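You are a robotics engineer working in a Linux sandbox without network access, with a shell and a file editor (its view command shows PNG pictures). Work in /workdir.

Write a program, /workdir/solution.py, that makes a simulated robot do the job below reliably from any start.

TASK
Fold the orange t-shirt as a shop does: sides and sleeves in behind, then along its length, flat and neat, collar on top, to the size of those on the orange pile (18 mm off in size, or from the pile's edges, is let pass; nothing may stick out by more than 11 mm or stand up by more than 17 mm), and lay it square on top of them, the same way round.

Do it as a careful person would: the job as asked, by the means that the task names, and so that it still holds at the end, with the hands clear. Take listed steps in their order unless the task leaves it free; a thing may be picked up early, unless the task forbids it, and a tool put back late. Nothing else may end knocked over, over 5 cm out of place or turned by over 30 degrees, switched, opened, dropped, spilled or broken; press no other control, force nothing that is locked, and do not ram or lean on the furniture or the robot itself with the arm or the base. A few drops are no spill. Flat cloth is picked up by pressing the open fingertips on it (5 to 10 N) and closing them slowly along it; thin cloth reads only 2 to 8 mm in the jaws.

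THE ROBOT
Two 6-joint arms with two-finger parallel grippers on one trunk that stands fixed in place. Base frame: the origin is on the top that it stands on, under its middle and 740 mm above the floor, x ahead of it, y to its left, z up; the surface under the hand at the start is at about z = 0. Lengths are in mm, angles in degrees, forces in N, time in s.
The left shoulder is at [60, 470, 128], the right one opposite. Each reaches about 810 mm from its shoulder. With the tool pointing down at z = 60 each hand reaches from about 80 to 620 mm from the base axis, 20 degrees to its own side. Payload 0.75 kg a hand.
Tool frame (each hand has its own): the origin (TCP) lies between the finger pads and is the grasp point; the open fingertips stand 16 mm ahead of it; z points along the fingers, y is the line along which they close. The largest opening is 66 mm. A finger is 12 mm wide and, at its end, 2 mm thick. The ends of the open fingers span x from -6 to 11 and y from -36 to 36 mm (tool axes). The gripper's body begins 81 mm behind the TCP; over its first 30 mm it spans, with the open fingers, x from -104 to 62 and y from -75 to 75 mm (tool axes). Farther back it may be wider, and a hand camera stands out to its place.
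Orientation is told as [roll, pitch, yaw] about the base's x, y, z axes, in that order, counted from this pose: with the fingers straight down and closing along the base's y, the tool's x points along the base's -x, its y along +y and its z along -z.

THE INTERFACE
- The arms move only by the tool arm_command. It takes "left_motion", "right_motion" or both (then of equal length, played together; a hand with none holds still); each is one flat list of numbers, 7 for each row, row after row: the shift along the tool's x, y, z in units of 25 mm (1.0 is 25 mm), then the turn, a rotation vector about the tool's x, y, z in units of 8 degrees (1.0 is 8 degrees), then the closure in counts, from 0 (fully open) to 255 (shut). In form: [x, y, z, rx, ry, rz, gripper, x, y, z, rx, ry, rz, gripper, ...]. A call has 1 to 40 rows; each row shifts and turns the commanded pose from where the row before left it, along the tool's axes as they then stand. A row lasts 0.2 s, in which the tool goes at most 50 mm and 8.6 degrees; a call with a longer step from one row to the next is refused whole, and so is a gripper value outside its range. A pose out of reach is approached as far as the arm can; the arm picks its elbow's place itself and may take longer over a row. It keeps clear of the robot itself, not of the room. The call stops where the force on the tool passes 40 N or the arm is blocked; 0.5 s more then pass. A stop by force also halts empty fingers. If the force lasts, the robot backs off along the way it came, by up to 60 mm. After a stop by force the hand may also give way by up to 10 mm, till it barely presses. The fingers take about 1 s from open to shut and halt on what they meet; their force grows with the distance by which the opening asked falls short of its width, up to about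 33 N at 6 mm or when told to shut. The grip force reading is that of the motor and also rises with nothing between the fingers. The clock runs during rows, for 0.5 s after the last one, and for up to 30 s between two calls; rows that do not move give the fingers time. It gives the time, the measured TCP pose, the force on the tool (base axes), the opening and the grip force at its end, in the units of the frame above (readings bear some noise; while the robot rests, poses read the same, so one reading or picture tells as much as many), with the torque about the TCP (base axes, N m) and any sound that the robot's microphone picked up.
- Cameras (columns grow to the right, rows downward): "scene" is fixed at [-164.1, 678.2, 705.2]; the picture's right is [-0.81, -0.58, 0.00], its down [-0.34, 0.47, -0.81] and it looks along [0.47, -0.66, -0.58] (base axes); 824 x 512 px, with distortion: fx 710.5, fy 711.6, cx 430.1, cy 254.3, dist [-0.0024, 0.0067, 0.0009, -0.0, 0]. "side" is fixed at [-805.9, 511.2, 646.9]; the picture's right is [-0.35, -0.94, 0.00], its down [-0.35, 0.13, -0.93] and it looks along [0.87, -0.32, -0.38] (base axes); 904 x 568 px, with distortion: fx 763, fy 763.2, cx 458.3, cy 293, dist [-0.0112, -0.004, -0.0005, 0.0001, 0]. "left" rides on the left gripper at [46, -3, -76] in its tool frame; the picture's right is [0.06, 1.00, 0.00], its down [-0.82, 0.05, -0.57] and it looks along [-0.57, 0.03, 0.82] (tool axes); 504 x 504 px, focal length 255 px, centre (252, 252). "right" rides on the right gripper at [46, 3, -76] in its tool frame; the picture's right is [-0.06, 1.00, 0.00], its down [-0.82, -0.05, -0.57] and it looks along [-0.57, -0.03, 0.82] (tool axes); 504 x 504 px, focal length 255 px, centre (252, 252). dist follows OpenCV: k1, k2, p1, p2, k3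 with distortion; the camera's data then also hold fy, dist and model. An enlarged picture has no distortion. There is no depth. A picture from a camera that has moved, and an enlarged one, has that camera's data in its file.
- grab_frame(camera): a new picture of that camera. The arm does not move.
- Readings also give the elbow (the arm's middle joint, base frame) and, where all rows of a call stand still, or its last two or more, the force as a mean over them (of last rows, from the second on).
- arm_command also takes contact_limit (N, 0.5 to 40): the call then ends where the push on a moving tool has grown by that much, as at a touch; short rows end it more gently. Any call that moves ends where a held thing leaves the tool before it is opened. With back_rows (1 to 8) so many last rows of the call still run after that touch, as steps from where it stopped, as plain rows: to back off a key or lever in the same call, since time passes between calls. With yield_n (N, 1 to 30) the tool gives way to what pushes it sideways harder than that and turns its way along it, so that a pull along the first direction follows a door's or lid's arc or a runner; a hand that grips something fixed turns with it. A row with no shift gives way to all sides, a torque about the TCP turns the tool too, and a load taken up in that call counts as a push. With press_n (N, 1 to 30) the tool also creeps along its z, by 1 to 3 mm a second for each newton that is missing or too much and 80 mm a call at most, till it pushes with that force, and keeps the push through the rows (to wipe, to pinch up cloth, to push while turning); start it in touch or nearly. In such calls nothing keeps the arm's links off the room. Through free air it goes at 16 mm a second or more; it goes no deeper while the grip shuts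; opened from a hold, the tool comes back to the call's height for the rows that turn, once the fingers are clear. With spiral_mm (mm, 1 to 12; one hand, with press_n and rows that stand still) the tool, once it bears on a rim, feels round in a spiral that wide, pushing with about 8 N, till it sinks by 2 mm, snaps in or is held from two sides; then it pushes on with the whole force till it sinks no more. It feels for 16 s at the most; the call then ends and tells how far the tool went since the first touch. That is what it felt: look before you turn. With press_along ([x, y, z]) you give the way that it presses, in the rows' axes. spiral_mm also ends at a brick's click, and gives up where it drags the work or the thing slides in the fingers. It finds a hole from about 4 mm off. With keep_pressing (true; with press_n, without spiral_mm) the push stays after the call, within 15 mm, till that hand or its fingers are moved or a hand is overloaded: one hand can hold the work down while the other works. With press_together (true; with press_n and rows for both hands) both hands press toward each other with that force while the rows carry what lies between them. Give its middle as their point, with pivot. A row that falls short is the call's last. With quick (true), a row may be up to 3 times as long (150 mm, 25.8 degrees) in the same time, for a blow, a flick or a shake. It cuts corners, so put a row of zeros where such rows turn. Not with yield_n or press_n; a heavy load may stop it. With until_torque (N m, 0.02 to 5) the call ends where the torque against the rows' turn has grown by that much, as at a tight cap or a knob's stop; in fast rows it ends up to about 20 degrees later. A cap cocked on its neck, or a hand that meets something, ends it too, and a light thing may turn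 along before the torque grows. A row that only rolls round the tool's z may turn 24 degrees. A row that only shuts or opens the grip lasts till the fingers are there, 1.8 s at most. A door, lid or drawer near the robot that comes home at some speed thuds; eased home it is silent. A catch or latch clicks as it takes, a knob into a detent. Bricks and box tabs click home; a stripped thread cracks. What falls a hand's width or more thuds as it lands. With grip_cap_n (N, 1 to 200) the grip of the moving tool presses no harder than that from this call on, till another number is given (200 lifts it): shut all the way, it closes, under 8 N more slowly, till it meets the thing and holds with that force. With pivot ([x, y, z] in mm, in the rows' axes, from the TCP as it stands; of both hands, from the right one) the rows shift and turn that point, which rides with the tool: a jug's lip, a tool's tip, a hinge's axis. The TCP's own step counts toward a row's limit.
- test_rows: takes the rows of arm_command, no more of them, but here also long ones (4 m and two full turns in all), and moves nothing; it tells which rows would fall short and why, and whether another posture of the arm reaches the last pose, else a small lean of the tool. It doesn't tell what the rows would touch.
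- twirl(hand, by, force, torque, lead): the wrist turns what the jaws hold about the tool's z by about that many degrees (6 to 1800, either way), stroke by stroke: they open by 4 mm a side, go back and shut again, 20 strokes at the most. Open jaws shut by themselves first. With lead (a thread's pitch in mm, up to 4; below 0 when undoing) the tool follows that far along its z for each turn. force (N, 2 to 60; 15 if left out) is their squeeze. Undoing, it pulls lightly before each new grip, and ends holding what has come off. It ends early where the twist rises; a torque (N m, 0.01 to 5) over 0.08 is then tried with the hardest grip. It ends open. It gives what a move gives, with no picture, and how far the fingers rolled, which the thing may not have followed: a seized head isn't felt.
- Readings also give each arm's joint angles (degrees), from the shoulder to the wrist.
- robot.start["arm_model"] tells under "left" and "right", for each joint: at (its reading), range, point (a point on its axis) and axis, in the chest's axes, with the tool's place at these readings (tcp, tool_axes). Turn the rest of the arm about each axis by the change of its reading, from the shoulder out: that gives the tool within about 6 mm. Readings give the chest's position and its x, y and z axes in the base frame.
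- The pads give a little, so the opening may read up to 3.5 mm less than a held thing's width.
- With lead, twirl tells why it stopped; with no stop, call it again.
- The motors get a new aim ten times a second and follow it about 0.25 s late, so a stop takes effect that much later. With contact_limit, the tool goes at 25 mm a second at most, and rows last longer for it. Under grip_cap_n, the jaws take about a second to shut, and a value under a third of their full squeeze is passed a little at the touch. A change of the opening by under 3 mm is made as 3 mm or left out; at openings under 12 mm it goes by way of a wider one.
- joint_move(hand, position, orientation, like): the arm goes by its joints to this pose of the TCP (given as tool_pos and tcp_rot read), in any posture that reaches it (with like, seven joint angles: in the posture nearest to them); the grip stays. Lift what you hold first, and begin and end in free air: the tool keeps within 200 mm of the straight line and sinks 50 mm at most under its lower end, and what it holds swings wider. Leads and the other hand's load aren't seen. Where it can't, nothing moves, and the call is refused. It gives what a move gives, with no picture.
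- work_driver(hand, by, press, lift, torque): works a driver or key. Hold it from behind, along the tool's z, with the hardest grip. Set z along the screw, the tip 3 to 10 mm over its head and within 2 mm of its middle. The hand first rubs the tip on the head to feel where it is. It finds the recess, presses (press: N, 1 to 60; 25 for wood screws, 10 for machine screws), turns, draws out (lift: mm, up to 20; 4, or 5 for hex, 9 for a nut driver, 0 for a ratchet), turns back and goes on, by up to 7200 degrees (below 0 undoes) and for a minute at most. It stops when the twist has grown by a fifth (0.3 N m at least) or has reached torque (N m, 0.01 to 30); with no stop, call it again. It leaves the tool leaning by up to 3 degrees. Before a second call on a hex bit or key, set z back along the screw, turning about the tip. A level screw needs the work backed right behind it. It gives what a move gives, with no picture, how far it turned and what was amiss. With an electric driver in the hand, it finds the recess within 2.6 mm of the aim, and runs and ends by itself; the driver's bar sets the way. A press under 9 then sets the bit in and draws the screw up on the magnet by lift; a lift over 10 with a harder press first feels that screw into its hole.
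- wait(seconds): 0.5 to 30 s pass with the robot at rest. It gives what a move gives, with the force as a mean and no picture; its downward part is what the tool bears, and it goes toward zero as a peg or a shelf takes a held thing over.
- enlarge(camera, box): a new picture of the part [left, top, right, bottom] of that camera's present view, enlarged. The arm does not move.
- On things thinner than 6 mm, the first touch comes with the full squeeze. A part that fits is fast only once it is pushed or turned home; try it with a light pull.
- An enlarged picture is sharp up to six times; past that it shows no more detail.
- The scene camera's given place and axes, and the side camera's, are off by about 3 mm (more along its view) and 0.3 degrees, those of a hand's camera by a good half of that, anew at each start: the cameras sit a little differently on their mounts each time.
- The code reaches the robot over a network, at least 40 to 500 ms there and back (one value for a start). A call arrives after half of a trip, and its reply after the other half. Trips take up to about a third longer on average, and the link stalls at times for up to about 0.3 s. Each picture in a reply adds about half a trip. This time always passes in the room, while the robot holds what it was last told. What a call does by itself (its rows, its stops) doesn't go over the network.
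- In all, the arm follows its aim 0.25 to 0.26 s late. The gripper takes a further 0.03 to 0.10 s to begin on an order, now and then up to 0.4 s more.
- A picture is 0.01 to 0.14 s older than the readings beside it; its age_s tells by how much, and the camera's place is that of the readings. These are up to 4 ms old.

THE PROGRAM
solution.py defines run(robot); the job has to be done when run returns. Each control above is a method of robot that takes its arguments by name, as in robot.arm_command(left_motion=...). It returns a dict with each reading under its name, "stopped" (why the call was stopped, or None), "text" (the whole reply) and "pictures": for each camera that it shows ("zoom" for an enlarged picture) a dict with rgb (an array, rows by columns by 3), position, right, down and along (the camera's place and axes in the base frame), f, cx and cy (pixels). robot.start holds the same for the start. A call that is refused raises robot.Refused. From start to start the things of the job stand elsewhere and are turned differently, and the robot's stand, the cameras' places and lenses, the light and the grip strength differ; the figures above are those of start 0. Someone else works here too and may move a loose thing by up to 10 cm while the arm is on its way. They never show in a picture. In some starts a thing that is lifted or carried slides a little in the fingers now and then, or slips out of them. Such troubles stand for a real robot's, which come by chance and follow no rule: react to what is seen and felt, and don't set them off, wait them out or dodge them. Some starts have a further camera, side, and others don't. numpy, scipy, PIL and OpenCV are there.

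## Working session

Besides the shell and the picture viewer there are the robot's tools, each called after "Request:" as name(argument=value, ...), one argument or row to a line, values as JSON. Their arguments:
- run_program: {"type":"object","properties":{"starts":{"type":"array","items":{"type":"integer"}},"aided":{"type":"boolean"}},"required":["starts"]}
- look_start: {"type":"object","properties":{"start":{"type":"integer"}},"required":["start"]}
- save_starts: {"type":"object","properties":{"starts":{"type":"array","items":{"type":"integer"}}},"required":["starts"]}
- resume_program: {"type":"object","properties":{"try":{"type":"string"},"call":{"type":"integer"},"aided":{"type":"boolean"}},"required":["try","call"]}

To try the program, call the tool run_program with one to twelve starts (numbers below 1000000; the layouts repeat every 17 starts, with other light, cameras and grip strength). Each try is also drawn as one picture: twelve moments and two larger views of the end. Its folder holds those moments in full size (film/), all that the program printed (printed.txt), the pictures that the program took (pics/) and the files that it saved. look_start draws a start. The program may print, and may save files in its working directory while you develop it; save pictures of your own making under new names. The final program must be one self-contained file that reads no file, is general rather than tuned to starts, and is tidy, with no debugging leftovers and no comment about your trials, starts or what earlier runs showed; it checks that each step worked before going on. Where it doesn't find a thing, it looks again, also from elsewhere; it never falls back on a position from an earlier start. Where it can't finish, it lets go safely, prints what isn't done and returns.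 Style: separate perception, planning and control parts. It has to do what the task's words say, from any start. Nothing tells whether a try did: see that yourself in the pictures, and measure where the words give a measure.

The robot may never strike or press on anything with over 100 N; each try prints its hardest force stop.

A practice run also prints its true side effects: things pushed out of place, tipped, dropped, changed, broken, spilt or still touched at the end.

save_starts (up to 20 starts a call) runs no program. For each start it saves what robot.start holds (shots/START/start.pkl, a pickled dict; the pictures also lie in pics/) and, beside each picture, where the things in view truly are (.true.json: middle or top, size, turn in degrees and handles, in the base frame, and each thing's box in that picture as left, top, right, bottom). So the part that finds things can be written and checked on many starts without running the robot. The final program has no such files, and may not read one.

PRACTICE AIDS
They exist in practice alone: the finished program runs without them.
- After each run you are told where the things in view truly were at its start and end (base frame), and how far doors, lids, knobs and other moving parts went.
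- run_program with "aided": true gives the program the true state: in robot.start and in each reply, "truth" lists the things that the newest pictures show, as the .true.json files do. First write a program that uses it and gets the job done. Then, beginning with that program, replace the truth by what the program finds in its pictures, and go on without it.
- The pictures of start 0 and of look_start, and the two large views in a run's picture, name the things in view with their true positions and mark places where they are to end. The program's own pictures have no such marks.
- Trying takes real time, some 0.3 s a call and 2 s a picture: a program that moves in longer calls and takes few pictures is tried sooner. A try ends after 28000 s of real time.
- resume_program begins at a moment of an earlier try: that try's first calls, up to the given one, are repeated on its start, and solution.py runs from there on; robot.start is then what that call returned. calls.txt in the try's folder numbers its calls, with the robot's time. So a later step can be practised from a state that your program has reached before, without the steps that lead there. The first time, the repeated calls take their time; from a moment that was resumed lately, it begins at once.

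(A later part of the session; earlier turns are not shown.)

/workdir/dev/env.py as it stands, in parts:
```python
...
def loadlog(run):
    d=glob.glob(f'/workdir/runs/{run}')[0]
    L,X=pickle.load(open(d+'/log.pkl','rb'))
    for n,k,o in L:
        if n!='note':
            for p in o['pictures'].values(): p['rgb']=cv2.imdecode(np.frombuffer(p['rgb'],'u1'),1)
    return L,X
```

```bash
cd /workdir; cat src/70_rig.py src/75_skills.py src/80_job.py
```

```text
# =============================================================================
# Control
# =============================================================================

OPEN, SHUT = 0, 255
FULL_OPENING = 66.0


def closure_for(opening):
    return int(round(255 * (1 - opening / FULL_OPENING)))


class Rig:
    """The two arms and the cameras, in true (calibrated) coordinates."""

    def __init__(self, robot):
        self.robot = robot
        self.reading = robot.start
        self.calibration = Calibration(robot.start)
        self.aim = {hand: read_pose(robot.start, hand) for hand in HANDS}
        self.closure = {hand: closure_for(min(self.gap(hand), FULL_OPENING)) for hand in HANDS}

    def gap(self, hand):
        return self.reading[hand + "_finger_gap"]

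    def lift(self, hand):
        """The upward force on a hand."""
        return self.reading[hand + "_wrist_force"][2]

    def joints(self, hand):
        return inverse(hand, *read_pose(self.reading, hand)) + self.calibration.joint_offsets(hand)

    def pose(self, hand):
        return forward(hand, self.joints(hand))

    def target(self, hand):
        """The pose that the hand was last told to take."""
        return forward(hand, inverse(hand, *self.aim[hand]) + self.calibration.joint_offsets(hand))

    def tip(self, hand):
        tcp, axes = self.pose(hand)
        return tcp + TIP * axes[:, 2]

    def look(self, camera):
        return View(camera, self.robot.grab_frame(camera=camera)["pictures"][camera], self.calibration)

    def zoom(self, camera, box):
        reply = self.robot.enlarge(camera=camera, box=[int(edge) for edge in box])
        return View(camera, reply["pictures"]["zoom"], self.calibration)

    def send(self, rows, **options):
        """Play rows (shift, turn and closure for each hand); returns whether all of them were done."""
        motions = {hand + "_motion": np.round(np.asarray(part, float) / [25, 25, 25, 8, 8, 8, 1], 5).ravel().tolist()
                   for hand, part in rows.items()}
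        self.reading = self.robot.arm_command(**motions, **options)
        done = not self.reading["stopped"] and "out of reach" not in self.reading["text"]
        for hand, part in rows.items():
            tcp, axes = self.aim[hand]
            for row in np.asarray(part, float):
                tcp, axes = tcp + axes @ row[:3], axes @ from_rotvec(row[3:6])
            self.closure[hand] = int(part[-1][6])
            self.aim[hand] = (tcp, axes) if done and "press_n" not in options else read_pose(self.reading, hand)
        return done

    def follow(self, paths, speed=45.0, turning=8.0, closure=None, rest=0, **options):
        """Move the hands together along their paths, at most `speed` mm and `turning` degrees a row."""
        count = max(len(path.tcp) for path in paths.values())
        paths = {hand: path.stretched(count) for hand, path in paths.items()}
        effort = np.max([path.effort(speed, turning) for path in paths.values()], 0)
        effort = np.r_[0.0, np.cumsum(effort + 1e-6)]
        steps = np.ones(int(np.ceil(effort[-1] + 0.8 * (effort[-1] > 1.2))))
        steps[[0, -1]] = 0.6
        index = np.interp(np.cumsum(steps) / steps.sum() * effort[-1], effort, np.arange(count))
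        rows = {}
        for hand, path in paths.items():
            told = self._as_told(hand, path.at(np.r_[index, [count - 1.0] * rest]))
            grip = np.full(len(told), (closure or {}).get(hand, self.closure[hand]))
            rows[hand] = np.column_stack([told, grip])
        longest = max(max(norm(part[:, :3]).max() / 50.0, norm(part[:, 3:6]).max() / 8.6) for part in rows.values())
        if longest > 0.995:
            options["quick"] = True
        return all(self.send({hand: part[first:first + 40] for hand, part in rows.items()}, **options)
                   for first in range(0, len(index) + rest, 40))

    def _as_told(self, hand, path):
        """The steps, in the tool's own axes, that make the true hand pass through these poses."""
        joints = nearest_joints(hand, path.tcp, path.axes) - self.calibration.joint_offsets(hand)
        joints = nearest_joints(hand, *forward(hand, joints))
        told = straight_path(self.aim[hand]) + Path(*forward(hand, joints))
        before = np.swapaxes(told.axes[:-1], 1, 2)
        return np.column_stack([np.einsum("nij,nj->ni", before, np.diff(told.tcp, axis=0)),
                                to_rotvec(before @ told.axes[1:])])

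    def travel(self, goals, closure=None, rest=0):
        """Move empty hands through the air to these poses, one after the other if they would meet."""
        paths = {hand: free_path(hand, self.target(hand), goal, floor=110.0) for hand, goal in goals.items()}
        turns = [list(paths)]
        if len(paths) == 2:
            spheres = {hand: arm_spheres(hand, path.tcp, path.axes) for hand, path in paths.items()}
            if arms_gap(*spheres.values())[3:-3].min() < 5.0:
                first = max(paths, key=lambda hand: min(arms_gap(spheres[hand], spheres[OTHER[hand]][0]).min(),
                                                        arms_gap(spheres[hand][-1], spheres[OTHER[hand]]).min()))
                turns = [[first], [OTHER[first]]]
        return all([self.follow({hand: paths[hand] for hand in hands}, speed=70.0, turning=16.0, closure=closure, rest=rest)
                    for hands in turns])

    def shift(self, shifts, **options):
        """Move the hands by these vectors without turning them."""
        paths = {}
        for hand, vector in shifts.items():
            tcp, axes = self.target(hand)
            paths[hand] = straight_path((tcp, axes), (tcp + vector, axes))
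        return self.follow(paths, **options)

    def fingers(self, closures, rows=4):
        """Open or shut the fingers over so many rows, in which the hands all but stand still."""
        steps = np.tile([0.0, 0.0, -0.15, 0.0, 0.0, 0.0], (rows + 1, 1))
        share = np.minimum(np.arange(1, rows + 2) / rows, 1.0)
        return self.send({hand: np.column_stack([steps, np.round(self.closure[hand] + share * (goal - self.closure[hand]))])
                          for hand, goal in closures.items()})


class Handler:
    """What the hands can do with cloth: look at it, pinch it, carry it and let it go."""
    HOVER = 18.0
    PRESS = (5.0, 17.0)                      # the least and the most force for a pinch, as the motors tell it

    def __init__(self, rig):
        self.rig = rig
        self.lookouts = Lookouts(rig.calibration)
        self.holding = set()

    def look_at(self, points, rounds=1, hands=HANDS, used=None):
        """Pictures of these points, from places that differ."""
        rig, seen, views = self.rig, np.zeros(len(points)), []
        used = {hand: [] for hand in hands} if used is None else used
        for _ in range(rounds):
            goals = {}
            for hand in hands:
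                joints, seen = self.lookouts.choose(hand, points, seen, rig.joints(hand), used[hand])
                used[hand].append(joints)
                goals[hand] = forward(hand, joints)
            rig.travel(goals, closure={hand: OPEN for hand in hands}, rest=1)
            views += [rig.look(hand) for hand in hands]
        return views

    def start_of(self, hand):
        """A holding hand's fingertips, and its posture as the only way to begin a path."""
        tcp, axes = self.rig.target(hand)
        return tcp + TIP * axes[:, 2], [(0.0,) + tilt_and_spin(axes)]

    def aim_error(self, hand, pose):
        return pose[0] + TIP * pose[1][:, 2] - self.rig.tip(hand)

    def press(self, poses, opening):
        """Set the open fingertips down on the cloth in these poses, and press."""
        rig = self.rig
        goals = {hand: (tcp + 55.0 * UP, axes) for hand, (tcp, axes) in poses.items()}
        for hand in set(HANDS) - set(poses) - self.holding:
            goals[hand] = parked(hand)
        rig.travel(goals, closure={hand: closure_for(opening) for hand in poses})
        rig.follow({hand: straight_path(rig.target(hand), (tcp + self.HOVER * UP, axes)) for hand, (tcp, axes) in poses.items()},
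                   speed=25.0)
        unloaded = {hand: rig.lift(hand) for hand in poses}
        rig.shift({hand: self.aim_error(hand, pose) + pressing_offset(hand, *pose) for hand, pose in poses.items()}, speed=10.0)
        for _ in range(4):
            force = {hand: rig.lift(hand) - unloaded[hand] for hand in poses}
            amends = {hand: np.clip((force[hand] - np.mean(self.PRESS)) / 2.5, -3.5, 6.0) * UP
                      for hand in poses if not self.PRESS[0] < force[hand] < self.PRESS[1]}
            if not amends:
                break
            rig.shift(amends, speed=10.0, rest=1)
        return force

    def slide(self, hand, path):
        """Slide the cloth along the table under the open fingertips."""
        self.press({hand: (path.tcp[0], path.axes[0])}, FULL_OPENING)
        depth = self.rig.target(hand)[0][2] - path.tcp[0, 2]
        self.rig.follow({hand: Path(path.tcp + depth * UP, path.axes)}, speed=22.0, turning=6.0, press_n=V['slide_n'])
        trace("slid", self.aim_error(hand, (path.tcp[-1], path.axes[-1])), self.rig.lift(hand))
        self.rig.shift({hand: 60.0 * UP}, speed=25.0)

    def pinch(self, poses):
        """Pinch up the cloth in these poses; raises Trouble if a hand stays empty."""
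        rig = self.rig
        force = self.press(poses, OPENING)
        rig.fingers({hand: SHUT for hand in poses})
        self.holding |= set(poses)
        trace("pinched", *[x for h in poses for x in (h, self.aim_error(h, poses[h]), rig.gap(h), tilt_and_spin(poses[h][1])[0], force[h])])
        self.check_hold()

    def pinch_for(self, paths):
        self.pinch({hand: (path.tcp[0], path.axes[0]) for hand, path in paths.items()})

    def check_hold(self):
        empty = [hand for hand in self.holding if self.rig.gap(hand) < 0.8]
        if empty:
            raise Trouble("the %s hand holds no cloth" % empty[0])

    def carry(self, paths, speed=40.0, rest=0):
        done = self.rig.follow(paths, speed=speed, rest=rest)
        self.check_hold()
        if not done:
            raise Trouble("the arms were stopped on their way")

    def settle(self, paths, sink=0.0):
        """Take out the arms' lag at the end of their paths, and go this much lower."""
        self.rig.shift({hand: self.aim_error(hand, (path.tcp[-1], path.axes[-1])) - sink * UP for hand, path in paths.items()},
                       speed=10.0, rest=1)
        trace("placed", *[x for h, p in paths.items() for x in (h, self.aim_error(h, (p.tcp[-1], p.axes[-1])), tilt_and_spin(p.axes[-1])[0], self.rig.lift(h))])

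    def let_go(self, hands=None, stroke=np.zeros(2)):
        """Open the fingers, stroke the cloth along a vector, and rise."""
        hands = list(self.holding if hands is None else hands)
        if hands:
            self.rig.fingers({hand: closure_for(OPENING + 3.0) for hand in hands}, rows=3)
            self.holding -= set(hands)
            paths = {}
            for hand in hands:
                tip, ((_, tilt, spin),) = self.start_of(hand)
                route = tip + at_height(np.outer([0.0, 0.5, 1.0, 1.0, 1.0], stroke), np.array([0.0, 1.0, 3.0, 35.0, 70.0]))
                paths[hand] = carry_path(hand, route, spin, tilt, wish=tilt)[0]
            self.rig.follow(paths, speed=25.0)


def pressing_offset(hand, tcp, axes):
    """Where to aim from a place on the table so that the soft arm, which slides outward, presses on that place."""
    lean = np.sqrt(max(1 - axes[2, 2] ** 2, 0.0))
    touch = 1.6 + lean * (11.0 if axes[2, 0] < 0 else 6.0)
    return at_height(-2.5 * unit((tcp - SHOULDER[hand])[:2]), touch - 3.5)


def parked(hand):
    """A pose on the hand's own side, out of the other one's way."""
    return np.array([330.0, SIDE[hand] * 450.0, 260.0]), TOOL_DOWN


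# =============================================================================
# The job
# =============================================================================

WHOLE_TABLE = at_height(np.mgrid[-20:800:80, -600:601:80].reshape(2, -1).T, 0.0)


class Job:
    """The steps of the job, each checked before the next."""

    def __init__(self, robot):
        self.rig = Rig(robot)
        self.hands = Handler(self.rig)
        self.reach = Reach()
        self.pile = self.site = self.top = None

    def survey(self):
        """Calibrate, and find the table, the pile and the shirt."""
        rig, used, views = self.rig, {hand: [] for hand in HANDS}, []
        fixed = [View(name, picture, rig.calibration) for name, picture in rig.robot.start["pictures"].items() if name not in HANDS]
        for _ in range(3):
            views += self.hands.look_at(WHOLE_TABLE, 3, used=used)
            found = find_pile_and_shirt(views)
            if found is None:
                continue
            close = self.hands.look_at(np.vstack([spots_around(found[1], 20.0, 30.0, 30.0), spots_around([found[0]], 150.0, 35.0)]),
                                       3, used=used)
            views += close
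            agreement = calibrate(rig.calibration, views[-14:] + fixed)
            trace("calib", 100 * agreement); rig.robot.extra['cal'] = rig.calibration.values
            found = find_pile_and_shirt(views[-12:])
            self.pile = measure_pile(views[-12:], found[0]) if found and agreement > 0.5 else None
            if self.pile is not None:
                self.site = Site(find_table(views), self.pile, self.reach)
                self.top = TopView(close, pile=self.pile)
                trace("pile", self.pile.centre, bearing(self.pile.ahead), self.pile.length, self.pile.width, self.pile.height); rig.robot.extra['pile'] = vars(self.pile)
                return
        raise Trouble("the shirt and the pile were not found")

    def inspect(self, places, tag, z=3.0):
        """Let go, and look at the shirt, which should be at these places, till all its outline is seen."""
        self.hands.let_go()
        used = {hand: [] for hand in HANDS}
        views = self.hands.look_at(spots_around(places, 70.0, 0.0, 55.0), 2, used=used)
        for _ in range(3):
            self.top = TopView(views, z=z, pile=self.pile)
            unseen = self.top.unseen_rim(self.pile) if self.top.mask.sum() > 2000 else WHOLE_TABLE
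            if len(unseen) < 40:
                break
            views += self.hands.look_at(spots_around(unseen, 130.0), 1, used=used)
        trace("inspect", tag, len(views)); truth()

    # ----- spreading -----

    def tip_pinch(self, top, place, pointing):
        closing = bearing(pointing) + 90.0
        return Pinch(fingers_fit(top, place - 14.0 * pointing, closing, OPENING), closing, 90.0)

    def pinch_alone(self, hand, top, pinch):
        options = pinch.options(hand)
        if not options:
            raise Trouble("the cloth is out of reach")
        _, tilt, spin = options[0]
        point = fingers_fit(top, pinch.point[:2], spin + 90.0, OPENING, 24.0)
        axes = leaned(tilt, spin)
        self.hands.pinch({hand: (point - TIP * axes[:, 2], axes)})

    def draw_out(self, hand):
        """Let the cloth hang from one hand, draw it out on the table and pinch its far end with the other."""
        line = self.site.for_drawing_out(hand)
        tip, start = self.hands.start_of(hand)
        end = at_height(line.point(490.0, 0.0), 75.0)
        routes, _ = laying_routes({hand: tip}, {hand: end}, line.ahead, 555.0, run_up=-65.0)
        turns = ease(np.linspace(0, 1.6, len(routes[hand]))) * wrap(bearing(end - SHOULDER[hand]) - start[0][2]) * 0.7
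        paths, cost = plan_carry(routes, {hand: start}, turns)
        trace("draw", hand, line.centre, bearing(line.ahead), cost)
        self.hands.carry(paths, speed=48.0)
        other = OTHER[hand]
        views = self.hands.look_at(spots_around(line.point(np.arange(0, 200, 40.0), 0.0), 90.0), hands=[other])
        top = TopView(views, pile=self.pile); trace("tail", len(views)); truth()
        if top.mask.sum() < 500:
            raise Trouble("the cloth's end isn't seen")
        outline = Outline.of(top)
        sharp, pointing = outline.sharpness()
        k = (norm(outline.points - self.rig.tip(hand)[:2]) + 0.15 * sharp - 1000 * ~outline.real).argmax()
        self.pinch_alone(other, top, self.tip_pinch(top, outline.points[k], pointing[k]))

    def shake_out(self):
        """Find two far corners of the cloth by letting it hang, and lay it out by them; returns where it lies."""
        outline = Outline.of(self.top)
        sharp, pointing = outline.sharpness()
        score = 0.5 * sharp + norm(outline.points - outline.points.mean(0)) - 1000 * ~outline.real
        options = []
        for k in np.nonzero(score == ndimage.maximum_filter1d(score, 15, mode="wrap"))[0]:
            pinch = self.tip_pinch(self.top, outline.points[k], pointing[k])
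            crowd = self.site.crowding(pinch.point[None], 45.0, 25.0)
            options += [(score[k] - 6 * pinch.cost(hand) - 15 * crowd, hand, pinch) for hand in HANDS]
        _, hand, pinch = max(options, key=lambda option: option[0])
        self.pinch_alone(hand, self.top, pinch)
        self.draw_out(hand)
        for _ in range(V['regrasp']):
            self.hands.let_go([hand])
            self.rig.travel({hand: parked(hand)})
            hand = OTHER[hand]
            self.draw_out(hand)
        tips, starts = ({hand: self.hands.start_of(hand)[k] for hand in HANDS} for k in (0, 1))
        span = norm(self.rig.tip("left") - self.rig.tip("right")) + 8.0
        frame = self.site.for_shaking_out(span, 350.0)
        across = left_of(frame.ahead) * np.sign(frame.ahead[0]) * span / 2
        ends = {hand: self.site.above(frame.centre + SIDE[hand] * across, 10.0) for hand in HANDS}
        routes, turns = laying_routes(tips, ends, frame.ahead, 360.0, 25.0)
        paths, cost = plan_carry(routes, starts, turns)
        trace("shake", span, frame.centre, bearing(frame.ahead), cost)
        self.hands.carry(paths, speed=45.0)
        return np.vstack([frame.point(-depth, np.linspace(-1, 1, 9) * (span / 2 - 0.4 * depth)) for depth in (0, 100, 200, 300)])

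    def spread_and_fold_one_side(self):
        """Bring the shirt a step nearer to lying flat; once it does, fold a side in and return its frame and that side."""
        matcher = PatternMatcher(self.top)
        frame, parts = recognise(matcher)
        options = self.site.lay_options(find_holds(matcher, frame, parts)) if parts else []
        trace("parts", sorted(map(str, parts)), parts and matcher.face_up(frame), *[(round(o[0]), o[1].side, o[1].exact, o[2][0][0], o[4]) for o in options])
        for cost, hold, hands, goal, fold_follows in options[:4]:
            paths = plan_lay(hold, hands, goal) if cost < 150.0 else None
            if paths:
                trace("lay", hold.side, hands[0], fold_follows, hold.grips, goal.centre, bearing(goal.ahead))
                self.hands.pinch_for(paths)
                self.hands.carry(paths, speed=42.0)
                if fold_follows:
                    self.fold_held_side(hands, hold, replace(goal, width=self.pile.width))
                self.inspect(goal.point(*np.vstack([PATTERN.points[::10], 0.5 * PATTERN.points[::20]]).T), "first" if fold_follows else "lay")
                return (goal, hold.side) if fold_follows else None
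        self.inspect(self.shake_out(), "shake")
        return None

    # ----- folding -----

    def put_down_flap(self, paths, way):
        self.hands.carry(paths, speed=28.0)
        self.hands.settle(paths, 2.0)
        self.hands.let_go(stroke=way * V['stroke'])

    def fold_held_side(self, hands, hold, strip):
        tips, starts = ({hand: self.hands.start_of(hand)[k] for hand in hands} for k in (0, 1))
        routes = {hand: flap_route(tips[hand], grip, strip) for hand, grip in zip(hands, hold.grips)}
        paths, cost = plan_carry(routes, starts, flip=bearing(-hold.side * left_of(strip.ahead)))
        trace("flap", cost)
        self.put_down_flap(paths, -hold.side * left_of(strip.ahead))

    def fold_other_side(self, expected, side):
        """Fold the second side in, parallel to the first; returns the strip, or None if the first fold is amiss."""
        matcher = PatternMatcher(self.top)
        found = measure_first_fold(matcher, expected, side, self.pile.width)
        holds = [hold for hold in find_holds(matcher, found[0], ()) if hold.side == -side] if found else []
        if not holds:
            return None
        hold, strip = holds[0], found[1]
        routes = [flap_route(point, strip.local(point), strip) for point in hold.points]
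        paths, cost = plan_two_hand_fold([Pinch(point, hold.closing) for point in hold.points], routes, side * left_of(strip.ahead))
        trace("second", cost, hold.exact, strip.local(hold.points))
        if cost > IMPOSSIBLE:
            return None
        self.hands.pinch_for(paths)
        self.put_down_flap(paths, side * left_of(strip.ahead))
        return strip

    def fold_in_half(self, strip):
        """Fold the collar end of the strip over onto its hem; returns the packet to expect."""
        outline = Outline.of(self.top)
        hem, neck = strip_ends(outline, strip)
        trace("ends", hem, neck)
        points = [fingers_fit(self.top, strip.point(end - NECK_POINT[0] + COLLAR_GRIP[0], side * COLLAR_GRIP[1]), bearing(strip.ahead), OPENING)
                  for side, end in zip((1, -1), neck)]
        along, across = strip.local(np.array(points)).T
        ends = at_height(strip.point(hem.mean() + neck - along + V['half_allow'], across), V['half_z'])
        paths, packet = plan_halving(self.site, strip, points, ends)
        if paths is None:
            raise Trouble("the collar end is out of reach")
        self.hands.pinch_for(paths)
        self.put_down_flap(paths, -strip.ahead)
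        return packet

    # ----- stacking -----

    def stack(self, packet):
        grips = sum((packet_grips(packet)[kind] for kind in V['tow']), [])
        paths, cost = (None, 0) if V['slide'] else plan_tow(self.site, packet, self.pile, grips)
        if paths is None:
            cost, place, grip = stagings(self.site, packet, grips)[0]
            trace("staging", cost, place.centre, grip)
            for _ in range(3):
                plan = plan_slide(self.site, packet, place)
                if plan is None: break
                self.hands.slide(*plan[:2])
                packet, misfit = self.measure(plan[2], "slid", 10.0)
                off = place.local(packet.centre)
                if abs(off @ left_of(towing_way(grip))) < 15 and abs(off @ towing_way(grip)) < 40 and abs(wrap(bearing(packet.ahead) - bearing(place.ahead))) < 7: break
            paths, cost = plan_tow(self.site, packet, self.pile, [grip])
        if paths is None:
            raise Trouble("there is no way to the pile")
        self.hands.pinch_for(paths)
        (hand, path), = paths.items()
        k = max(int((path.tcp[:, 2] > 50).argmax()) - 1, 2)
        self.hands.carry({hand: Path(path.tcp[:k + 1], path.axes[:k + 1])}, speed=24.0)
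        self.hands.look_at(spots_around([path.tcp[k]], 250.0), hands=[OTHER[hand]]); self.rig.look(hand); self.rig.look('scene'); trace("inspect mid 2"); truth()
        self.hands.carry({hand: Path(path.tcp[k:], path.axes[k:])}, speed=24.0)
        self.hands.settle(paths, 2.0)
        self.hands.let_go()
        self.inspect(self.pile.corners(), "final")

    def measure(self, guess, tag, z):
        self.inspect(guess.point(*np.mgrid[-1:1.1:0.25, -1:1.1:0.5].reshape(2, -1) * [[guess.length / 2], [guess.width / 2]]), tag, z)
        outline = Outline.of(self.top)
        box = fit_box(outline, guess)
        trace(tag, box.length, box.width, guess.local(box.centre), wrap(bearing(box.ahead) - bearing(guess.ahead)), *rectangle_misfit(outline, box))
        return box, rectangle_misfit(outline, box)

    def run(self):
        self.survey()
        strip = None
        for _ in range(8):
            try:
                folded = self.spread_and_fold_one_side()
                for _ in range(2 if folded else 0):
                    try:
                        guess = self.fold_other_side(*folded)
                    except Trouble as trouble:
                        trace("trouble", trouble)
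                        self.inspect(folded[0].corners(), "first")
                        continue
                    if guess:
                        strip, misfit = self.measure(guess, "strip", 6.0)
                        if max(misfit) > 35: strip = None
                    break
                if strip: break
            except Trouble as trouble:
                trace("trouble", trouble)
                self.inspect(spots_around([[330.0, 0.0]], 250.0), "trouble")
        else:
            raise Trouble("the shirt could not be spread")
        for _ in range(2):
            try:
                packet, misfit = self.measure(self.fold_in_half(strip), "packet", 10.0)
                break
            except Trouble as trouble:
                trace("trouble", trouble)
                strip, misfit = self.measure(strip, "strip", 6.0)
        else:
            raise Trouble("not halved")
        self.stack(packet)
```

```bash
cd /workdir; cat dev/env.py dev/rec.py dev/fake.py dev/tops.py dev/zoom.py dev/e6.py dev/build.sh; ls runs/012_start12 runs/012_start12/film; ls runs | tr '\n' ' '
```

```text
import glob,pickle,sys,time,os,json
for _f in sorted(glob.glob('/workdir/src/*.py')): exec(compile(open(_f).read(),_f,'exec'))
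np.set_printoptions(precision=1,suppress=True,linewidth=200)
def show(ims,cols,path='/tmp/a.png',size=None):
    if size: ims=[cv2.resize(i,size,interpolation=cv2.INTER_AREA) for i in ims]
    H=max(i.shape[0] for i in ims); W=max(i.shape[1] for i in ims)
    ims=[np.pad(i if i.ndim==3 else np.dstack([i]*3),((0,H-i.shape[0]+2),(0,W-i.shape[1]+2),(0,0))) for i in ims]; ims+=[ims[0]*0]*(-len(ims)%cols)
    cv2.imwrite(path,np.vstack([np.hstack(ims[i:i+cols]) for i in range(0,len(ims),cols)])[...,::-1])
def label(im,t,pos=(4,14)):
    im=np.ascontiguousarray(im); cv2.putText(im,str(t),pos,0,0.45,(0,0,0),3); cv2.putText(im,str(t),pos,0,0.45,(255,255,0),1); return im
def loadlog(run):
    d=glob.glob(f'/workdir/runs/{run}')[0]
    L,X=pickle.load(open(d+'/log.pkl','rb'))
    for n,k,o in L:
        if n!='note':
            for p in o['pictures'].values(): p['rgb']=cv2.imdecode(np.frombuffer(p['rgb'],'u1'),1)
    return L,X

# ---- development recorder ----
import pickle as _pickle, time as _time, traceback as _tb
class Recorder:
    def __init__(s,robot):
        s._r=robot; s.start=robot.start; s.Refused=robot.Refused; s.log=[('start',{},s._slim(robot.start))]; s.truth=robot.start.get('truth'); s.f=open('trace.txt','w'); s.t=0; s.t0=_time.time(); s.extra={}
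    def _slim(s,o):
        o=dict(o); o['pictures']={c:{**p,'rgb':cv2.imencode('.png',p['rgb'])[1].tobytes()} for c,p in o.get('pictures',{}).items()}; return o
    def note(s,*a):
        t=' '.join(str(np.round(x,1).tolist()) if isinstance(x,(np.ndarray,float)) else str(x) for x in a); s.f.write(f'# {t}\n'); s.f.flush(); s.log.append(('note',{},t))
    def __getattr__(s,name):
        def call(**k):
            t=_time.time(); o=getattr(s._r,name)(**k); dt=_time.time()-t
            s.log.append((name,k,s._slim(o))); s.truth=o.get('truth') or s.truth
            n=sum(1 for e in s.log if e[0] not in('note','start'))
            if 'left_tool_pos' in o:
                hs=[h for h in HANDS if h+'_motion' in k] or HANDS
                odd=[l for l in o['text'].split('\n') if not l.startswith(('time_s','left_','right_','chest','left joints','right joints'))]
                s.f.write(f"{n} {name} rows={len(k.get(hs[0]+'_motion',[]))//7} t={o['time_s']} real={dt:.0f} { {a:b for a,b in k.items() if 'motion' not in a} } "+' '.join(f"{h[0]}:{o[h+'_tool_pos']} F{o[h+'_wrist_force']} g{o[h+'_finger_gap']}" for h in hs)+(f" STOP {o['stopped']}" if o['stopped'] else '')+(' '+str(odd) if odd else '')+'\n')
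            else: s.f.write(f"{n} {name} {k} real={dt:.0f}\n")
            s.f.flush(); return o
        return call
    def shirt(s):
        return [t for t in s.truth if t['name']=='orange t-shirt'][0]
    def close(s):
        _pickle.dump((s.log,s.extra),open('log.pkl','wb')); print('real',round(_time.time()-s.t0))
def run(robot):
    rec=Recorder(robot)
    try: experiment(rec)
    except Exception: print(_tb.format_exc()[-900:])
    finally: rec.close()
# kinematic stand-in for the robot, to catch plain errors before a slow run
import sys; exec(open('/workdir/dev/env.py').read())
class Fake:
    class Refused(Exception): pass
    def __init__(s,n):
        s.start=pickle.load(open(f'/workdir/shots/{n}/start.pkl','rb')); s.start['truth']=json.load(open(f'/workdir/shots/{n}/pics/000_scene.true.json'))['things']
        s.P={h:read_pose(s.start,h) for h in HANDS}; s.cal=Calibration(s.start); s.t=0; s.g={h:66 for h in HANDS}
    def reading(s):
        o=dict(stopped=None,text='',time_s=round(s.t,1),pictures={},truth=s.start['truth'])
        for h,(p,A) in s.P.items():
            o[h+'_tool_pos']=p.round(1).tolist(); o[h+'_tcp_rot']=Rotation.from_matrix(A@TOOL_DOWN).as_euler('xyz',degrees=True).tolist(); o[h+'_finger_gap']=s.g[h]; o[h+'_wrist_force']=[0,0,0]
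        return o
    def arm_command(s,**k):
        lim=3 if k.get('quick') else 1; T={}
        for h in HANDS:
            if h+'_motion' not in k: continue
            R=np.array(k[h+'_motion']).reshape(-1,7); p,A=s.P[h]; assert len(R)<=40
            for r in R:
                if norm(r[:3])*25>50*lim or norm(r[3:6])*8>8.6*lim: raise s.Refused(f'step {r}')
                p=p+A@r[:3]*25; A=A@from_rotvec(r[3:6]*8); q=inverse(h,p,A)
                if joint_slack(q)<-4: print('  slack',h,q,p)
                if clearance(p,A)<0: print('  clearance',h,p,clearance(p,A))
            s.P[h]=p,A; s.g[h]=max(3,round(66*(1-R[-1,6]/255),1))
        if arms_gap(*[arm_spheres(h,*s.P[h]) for h in HANDS])<0: print("  hands touch")
        s.t+=len(R)*0.2+0.7; return s.reading()
    def wait(s,seconds): s.t+=seconds; return s.reading()
    def grab_frame(s,camera):
        p=dict(s.start['pictures'][camera])
        if camera in HANDS:
            pos,A=s.cal.camera_on_tool(camera,*s.P[camera]); p.update(position=pos,right=A[:,0],down=A[:,1],along=A[:,2],rgb=p['rgb']*0+120)
        return dict(pictures={camera:p},truth=s.start['truth'],text='taken',stopped=None)
if __name__=='__main__':
    os.makedirs('/tmp/fk',exist_ok=True); os.chdir('/tmp/fk'); G={}; exec(compile(open('/workdir/solution.py').read(),'solution.py','exec'),G)
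    for n in sys.argv[1:]: print('start',n); G['run'](Fake(int(n)))
# usage: tops.py run-glob... : sheets of the top views at each inspect
exec(open('/workdir/dev/sheet.py').read())
def inspections(run):
    L,X=loadlog(run); c=Calibration(L[0][2])
    if 'cal' in X: c.values=X['cal']
    pile=Pile(**X['pile']) if 'pile' in X else None
    views=[]; out=[]; n=0; truth=None
    for name,k,o in L[1:]:
        if name!='note':
            n+=1
            if name in('grab_frame','enlarge'): views.append(View(k['camera'],list(o['pictures'].values())[0],c)); truth=o.get('truth')
        elif o.startswith(('inspect','tail')):
            w=o.split(); m=int(w[-1]); out.append(dict(call=n,tag=w[-2],views=views[-m:],truth=truth,pile=pile))
    return out
def draw(i,lo=(0,-400),hi=(760,400),scale=1.0,withpile=False):
    top=TopView(i['views'],pile=None if withpile else i['pile']); im=top.rgb.copy()
    t=[t for t in i['truth'] or [] if t['name']=='orange t-shirt']
    if t:
        for p,col in zip(t[0]['own_corners']+[t[0]['neck']],[(0,0,255)]*2+[(0,200,0)]*2+[(255,0,255)]):
            cv2.circle(im,tuple(top.grid.to_pixels(np.array(p)).round().astype(int).tolist()),4,col,-1)
    im=crop(im,top.grid,lo,hi)
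    return cv2.resize(im,None,fx=scale,fy=scale,interpolation=cv2.INTER_AREA)
if __name__=='__main__':
    rows=[]
    for run in sys.argv[2:]:
        I=[i for i in inspections(run) if i['tag']!='tail']
        rows.append([label(draw(i,lo=(-20,-400),hi=(740,400),scale=float(sys.argv[1])),f"{run.split('start')[1]} {i['call']} {i['tag']}") for i in I])
    n=min(max(map(len,rows)),int(1560/(rows[0][0].shape[1]+2))); show([r[k] if k<len(r) else r[0]*0 for r in rows for k in range(-(-len(r)//n)*n)],n)
# usage: zoom.py SIZE_MM PX run:call ...   top views centred on the shirt
exec(open('/workdir/dev/tops.py').read().split("if __name__")[0])
size,px=float(sys.argv[1]),int(sys.argv[2]); ims=[]; cache={}
for a in sys.argv[3:]:
    run,calls=a.split(':')
    if '_' not in run: run=sorted(glob.glob('/workdir/runs/*'))[-1].split('/')[-1][:3]+'_start'+run
    if run not in cache: cache[run]=inspections(run)
    for i in cache[run]:
        if str(i['call']) in calls.split(',') or i['tag'] in calls.split(','):
            t=[t for t in i['truth'] or [] if t['name']=='orange t-shirt']
            final=i['tag'] in('final','onpile')
            c=i['pile'].centre if final else TopView(i['views'],pile=i['pile']); 
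            if not final: P=c.grid.points()[c.mask]; c=(P.min(0)+P.max(0))/2
            g=Grid(c-size/2,c+size/2,size/px); im=TopView(i['views'],g,z=50. if final else 8.).rgb
            im=np.clip(im*(200/np.percentile(im[...,0],90)),0,255).astype('u1')
            if t:
                for p,col in zip(t[0]['own_corners']+[t[0]['neck']],[(0,0,255)]*2+[(0,200,0)]*2+[(255,0,255)]): cv2.circle(im,tuple(g.to_pixels(np.array(p)).round().astype(int).tolist()),3,col,-1)
            if final: cv2.polylines(im,[g.to_pixels(i['pile'].corners()).round().astype(np.int32)],True,(0,255,255),1)
            ims.append(label(im,f"{run.split('start')[1]} {i['call']} {i['tag']} z{t[0]['top_z'] if t else ''}"))
show(ims,max(1,min(len(ims),1560//(px+3))))

BASE=dict(regrasp=1,skew=0.0,lay_height=22.0,run_up=60.0,flap_z=11.0,stroke=0.0,end_lean=0.0,half_allow=10.0,half_z=22.0,
          tow=['side'],tow_lift=70.0,tow_end_z=14.0,tow_short=10.0,slide=True,slide_lead=45.0,slide_n=5.0,stage_gap=55.0)
def experiment(rec):
    global trace, truth, V
    trace=rec.note
    def truth():
        t=[t for t in (rec.truth or []) if t['name']=='orange t-shirt']
        if t: rec.note('truth',np.array(t[0]['own_corners']+[t[0]['neck']]),100*t[0]['lies_open'],t[0]['top_z'])
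    key=round(float(np.sum(np.array(rec.start['pictures']['scene']['position'])*[1,7,31])),1)
    V={**BASE,**VARIANTS.get(key,{})}; trace(VARIANTS.get(key))
    job=Job(rec)
    try: job.run()
    except Trouble as t: trace('gave up',t); print('gave up',t); job.hands.let_go()
#!/bin/bash
cd /workdir; cat src/*.py "$@" > solution.py; python3 -c "
import ast;ast.parse(open('solution.py').read())"; date
runs/012_start12:
calls.txt
film
film.png
log.pkl
pics
printed.txt
solution.py
trace.txt

runs/012_start12/film:
00_0s.png
01_19s.png
02_45s.png
03_68s.png
04_93s.png
05_118s.png
06_156s.png
07_187s.png
08_223s.png
09_265s.png
10_299s.png
11_334s.png
002_start1 003_start0 004_start13 004_start2 004_start5 004_start8 005_start0 005_start10 005_start13 005_start15 005_start7 005_start9 006_start17 006_start18 006_start19 006_start20 006_start21 006_start22 006_start23 006_start24 006_start25 006_start26 006_start27 006_start28 007_start29 007_start30 007_start31 007_start32 007_start33 009_start41 009_start43 009_start44 009_start49 009_start58 009_start60 009_start61 009_start66 009_start75 009_start77 009_start78 009_start83 010_start0 011_start1 012_start0 012_start1 012_start12 012_start13 012_start14 012_start3 012_start4 012_start41 012_start43 012_start5 012_start6 012_start8 
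```

```bash
cd /workdir; grep -h "^# \(strip\|packet\|inspect\|truth\)" runs/012_start12/trace.txt | cut -c1-140 | tail -24; python3 dev/zoom.py 580 510 12:first,strip,packet; python3 - <<'E'
exec(open('dev/env.py').read())
for r in ['012_start12','012_start6','012_start8']:
    L,X=loadlog(r)
    T=[o['truth'] for n,k,o in L if n!='note' and o.get('truth')]
    for t in (T[0],T[-1]):
        print(r,[(x['name'],{k:v for k,v in x.items() if k not in('name','box','corners','own_corners')}) for x in t if 'orange t-shirt'!=x['name']])
E
```

```text
# truth [[87.0, -213.0, 2.0], [284.0, -26.0, 9.0], [217.0, -59.0, 1.0], [-41.0, -325.0, 67.0], [49.0, -159.0, 2.0]] 40.0 93.0
# truth [[429.0, 256.0, 2.0], [523.0, 402.0, 67.0], [350.0, 136.0, 1.0], [221.0, -19.0, 3.0], [253.0, 117.0, 8.0]] 45.0 86.0
# inspect shake 4
# truth [[280.0, 97.0, 2.0], [433.0, 319.0, 3.0], [100.0, 162.0, 7.0], [455.0, -225.0, 5.0], [201.0, -104.0, 2.0]] 69.0 33.0
# inspect lay 4
# truth [[146.0, -4.0, 3.0], [207.0, 311.0, 10.0], [485.0, 272.0, 8.0], [430.0, -63.0, 18.0], [515.0, 71.0, 6.0]] 76.0 39.0
# inspect lay 4
# truth [[141.0, -33.0, 2.0], [194.0, 288.0, 3.0], [511.0, 283.0, 1.0], [484.0, -183.0, 7.0], [622.0, 58.0, 2.0]] 94.0 30.0
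# inspect first 4
# truth [[33.0, 263.0, 27.0], [228.0, 362.0, 7.0], [495.0, 81.0, 6.0], [238.0, -38.0, 17.0], [297.0, -121.0, 2.0]] 76.0 36.0
# inspect strip 4
# truth [[40.0, 264.0, 30.0], [215.0, 332.0, 13.0], [203.0, -20.0, 15.0], [211.0, -54.0, 9.0], [279.0, -132.0, 2.0]] 53.0 42.0
# strip 471.7 204.1 [-3.2, -11.6] -3.9 14.2 7.2
# inspect packet 4
# truth [[79.0, 252.0, 20.0], [243.0, 303.0, 7.0], [195.0, 139.0, 11.0], [94.0, 105.0, 15.0], [138.0, 242.0, 19.0]] 30.0 43.0
# packet 244.3 231.0 [18.7, 3.8] 2.2 27.7 34.5
# inspect slid 4
# truth [[282.0, 116.0, 19.0], [405.0, 229.0, 7.0], [438.0, 61.0, 11.0], [361.0, -14.0, 16.0], [341.0, 134.0, 12.0]] 29.0 44.0
# inspect slid 4
# truth [[292.0, 97.0, 19.0], [407.0, 218.0, 6.0], [449.0, 54.0, 10.0], [377.0, -26.0, 16.0], [346.0, 120.0, 6.0]] 30.0 42.0
# inspect mid 2
# truth [[290.0, 128.0, 20.0], [405.0, 226.0, 32.0], [446.0, 74.0, 10.0], [370.0, 0.0, 16.0], [346.0, 147.0, 16.0]] 30.0 56.0
# inspect final 10
# truth [[230.0, 454.0, 52.0], [338.0, 581.0, 52.0], [393.0, 421.0, 51.0], [326.0, 337.0, 35.0], [285.0, 477.0, 47.0]] 29.0 81.0
012_start12 [('folded orange t-shirt', {'centre': [335.0, 434.0, 31.0], 'size': [215.0, 244.0, 21.0], 'yaw': 53.0, 'tilt': 0, 'foot_top_z': [21.0, 41.0]}), ('folded orange t-shirt', {'centre': [326.0, 445.0, 10.0], 'size': [215.0, 244.0, 21.0], 'yaw': 50.0, 'tilt': 0, 'foot_top_z': [-2.0, 22.0]})]
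012_start12 []
012_start6 [('folded orange t-shirt', {'centre': [504.0, 395.0, 31.0], 'size': [215.0, 244.0, 21.0], 'yaw': 66.0, 'tilt': 0, 'foot_top_z': [21.0, 41.0]}), ('folded orange t-shirt', {'centre': [494.0, 404.0, 10.0], 'size': [215.0, 244.0, 21.0], 'yaw': 64.0, 'tilt': 0, 'foot_top_z': [-2.0, 22.0]})]
012_start6 []
012_start8 [('folded orange t-shirt', {'centre': [224.0, 268.0, 31.0], 'size': [215.0, 244.0, 21.0], 'yaw': 103.0, 'tilt': 0, 'foot_top_z': [21.0, 41.0]}), ('folded orange t-shirt', {'centre': [211.0, 266.0, 10.0], 'size': [215.0, 244.0, 21.0], 'yaw': 100.0, 'tilt': 0, 'foot_top_z': [-2.0, 22.0]})]
012_start8 []
```

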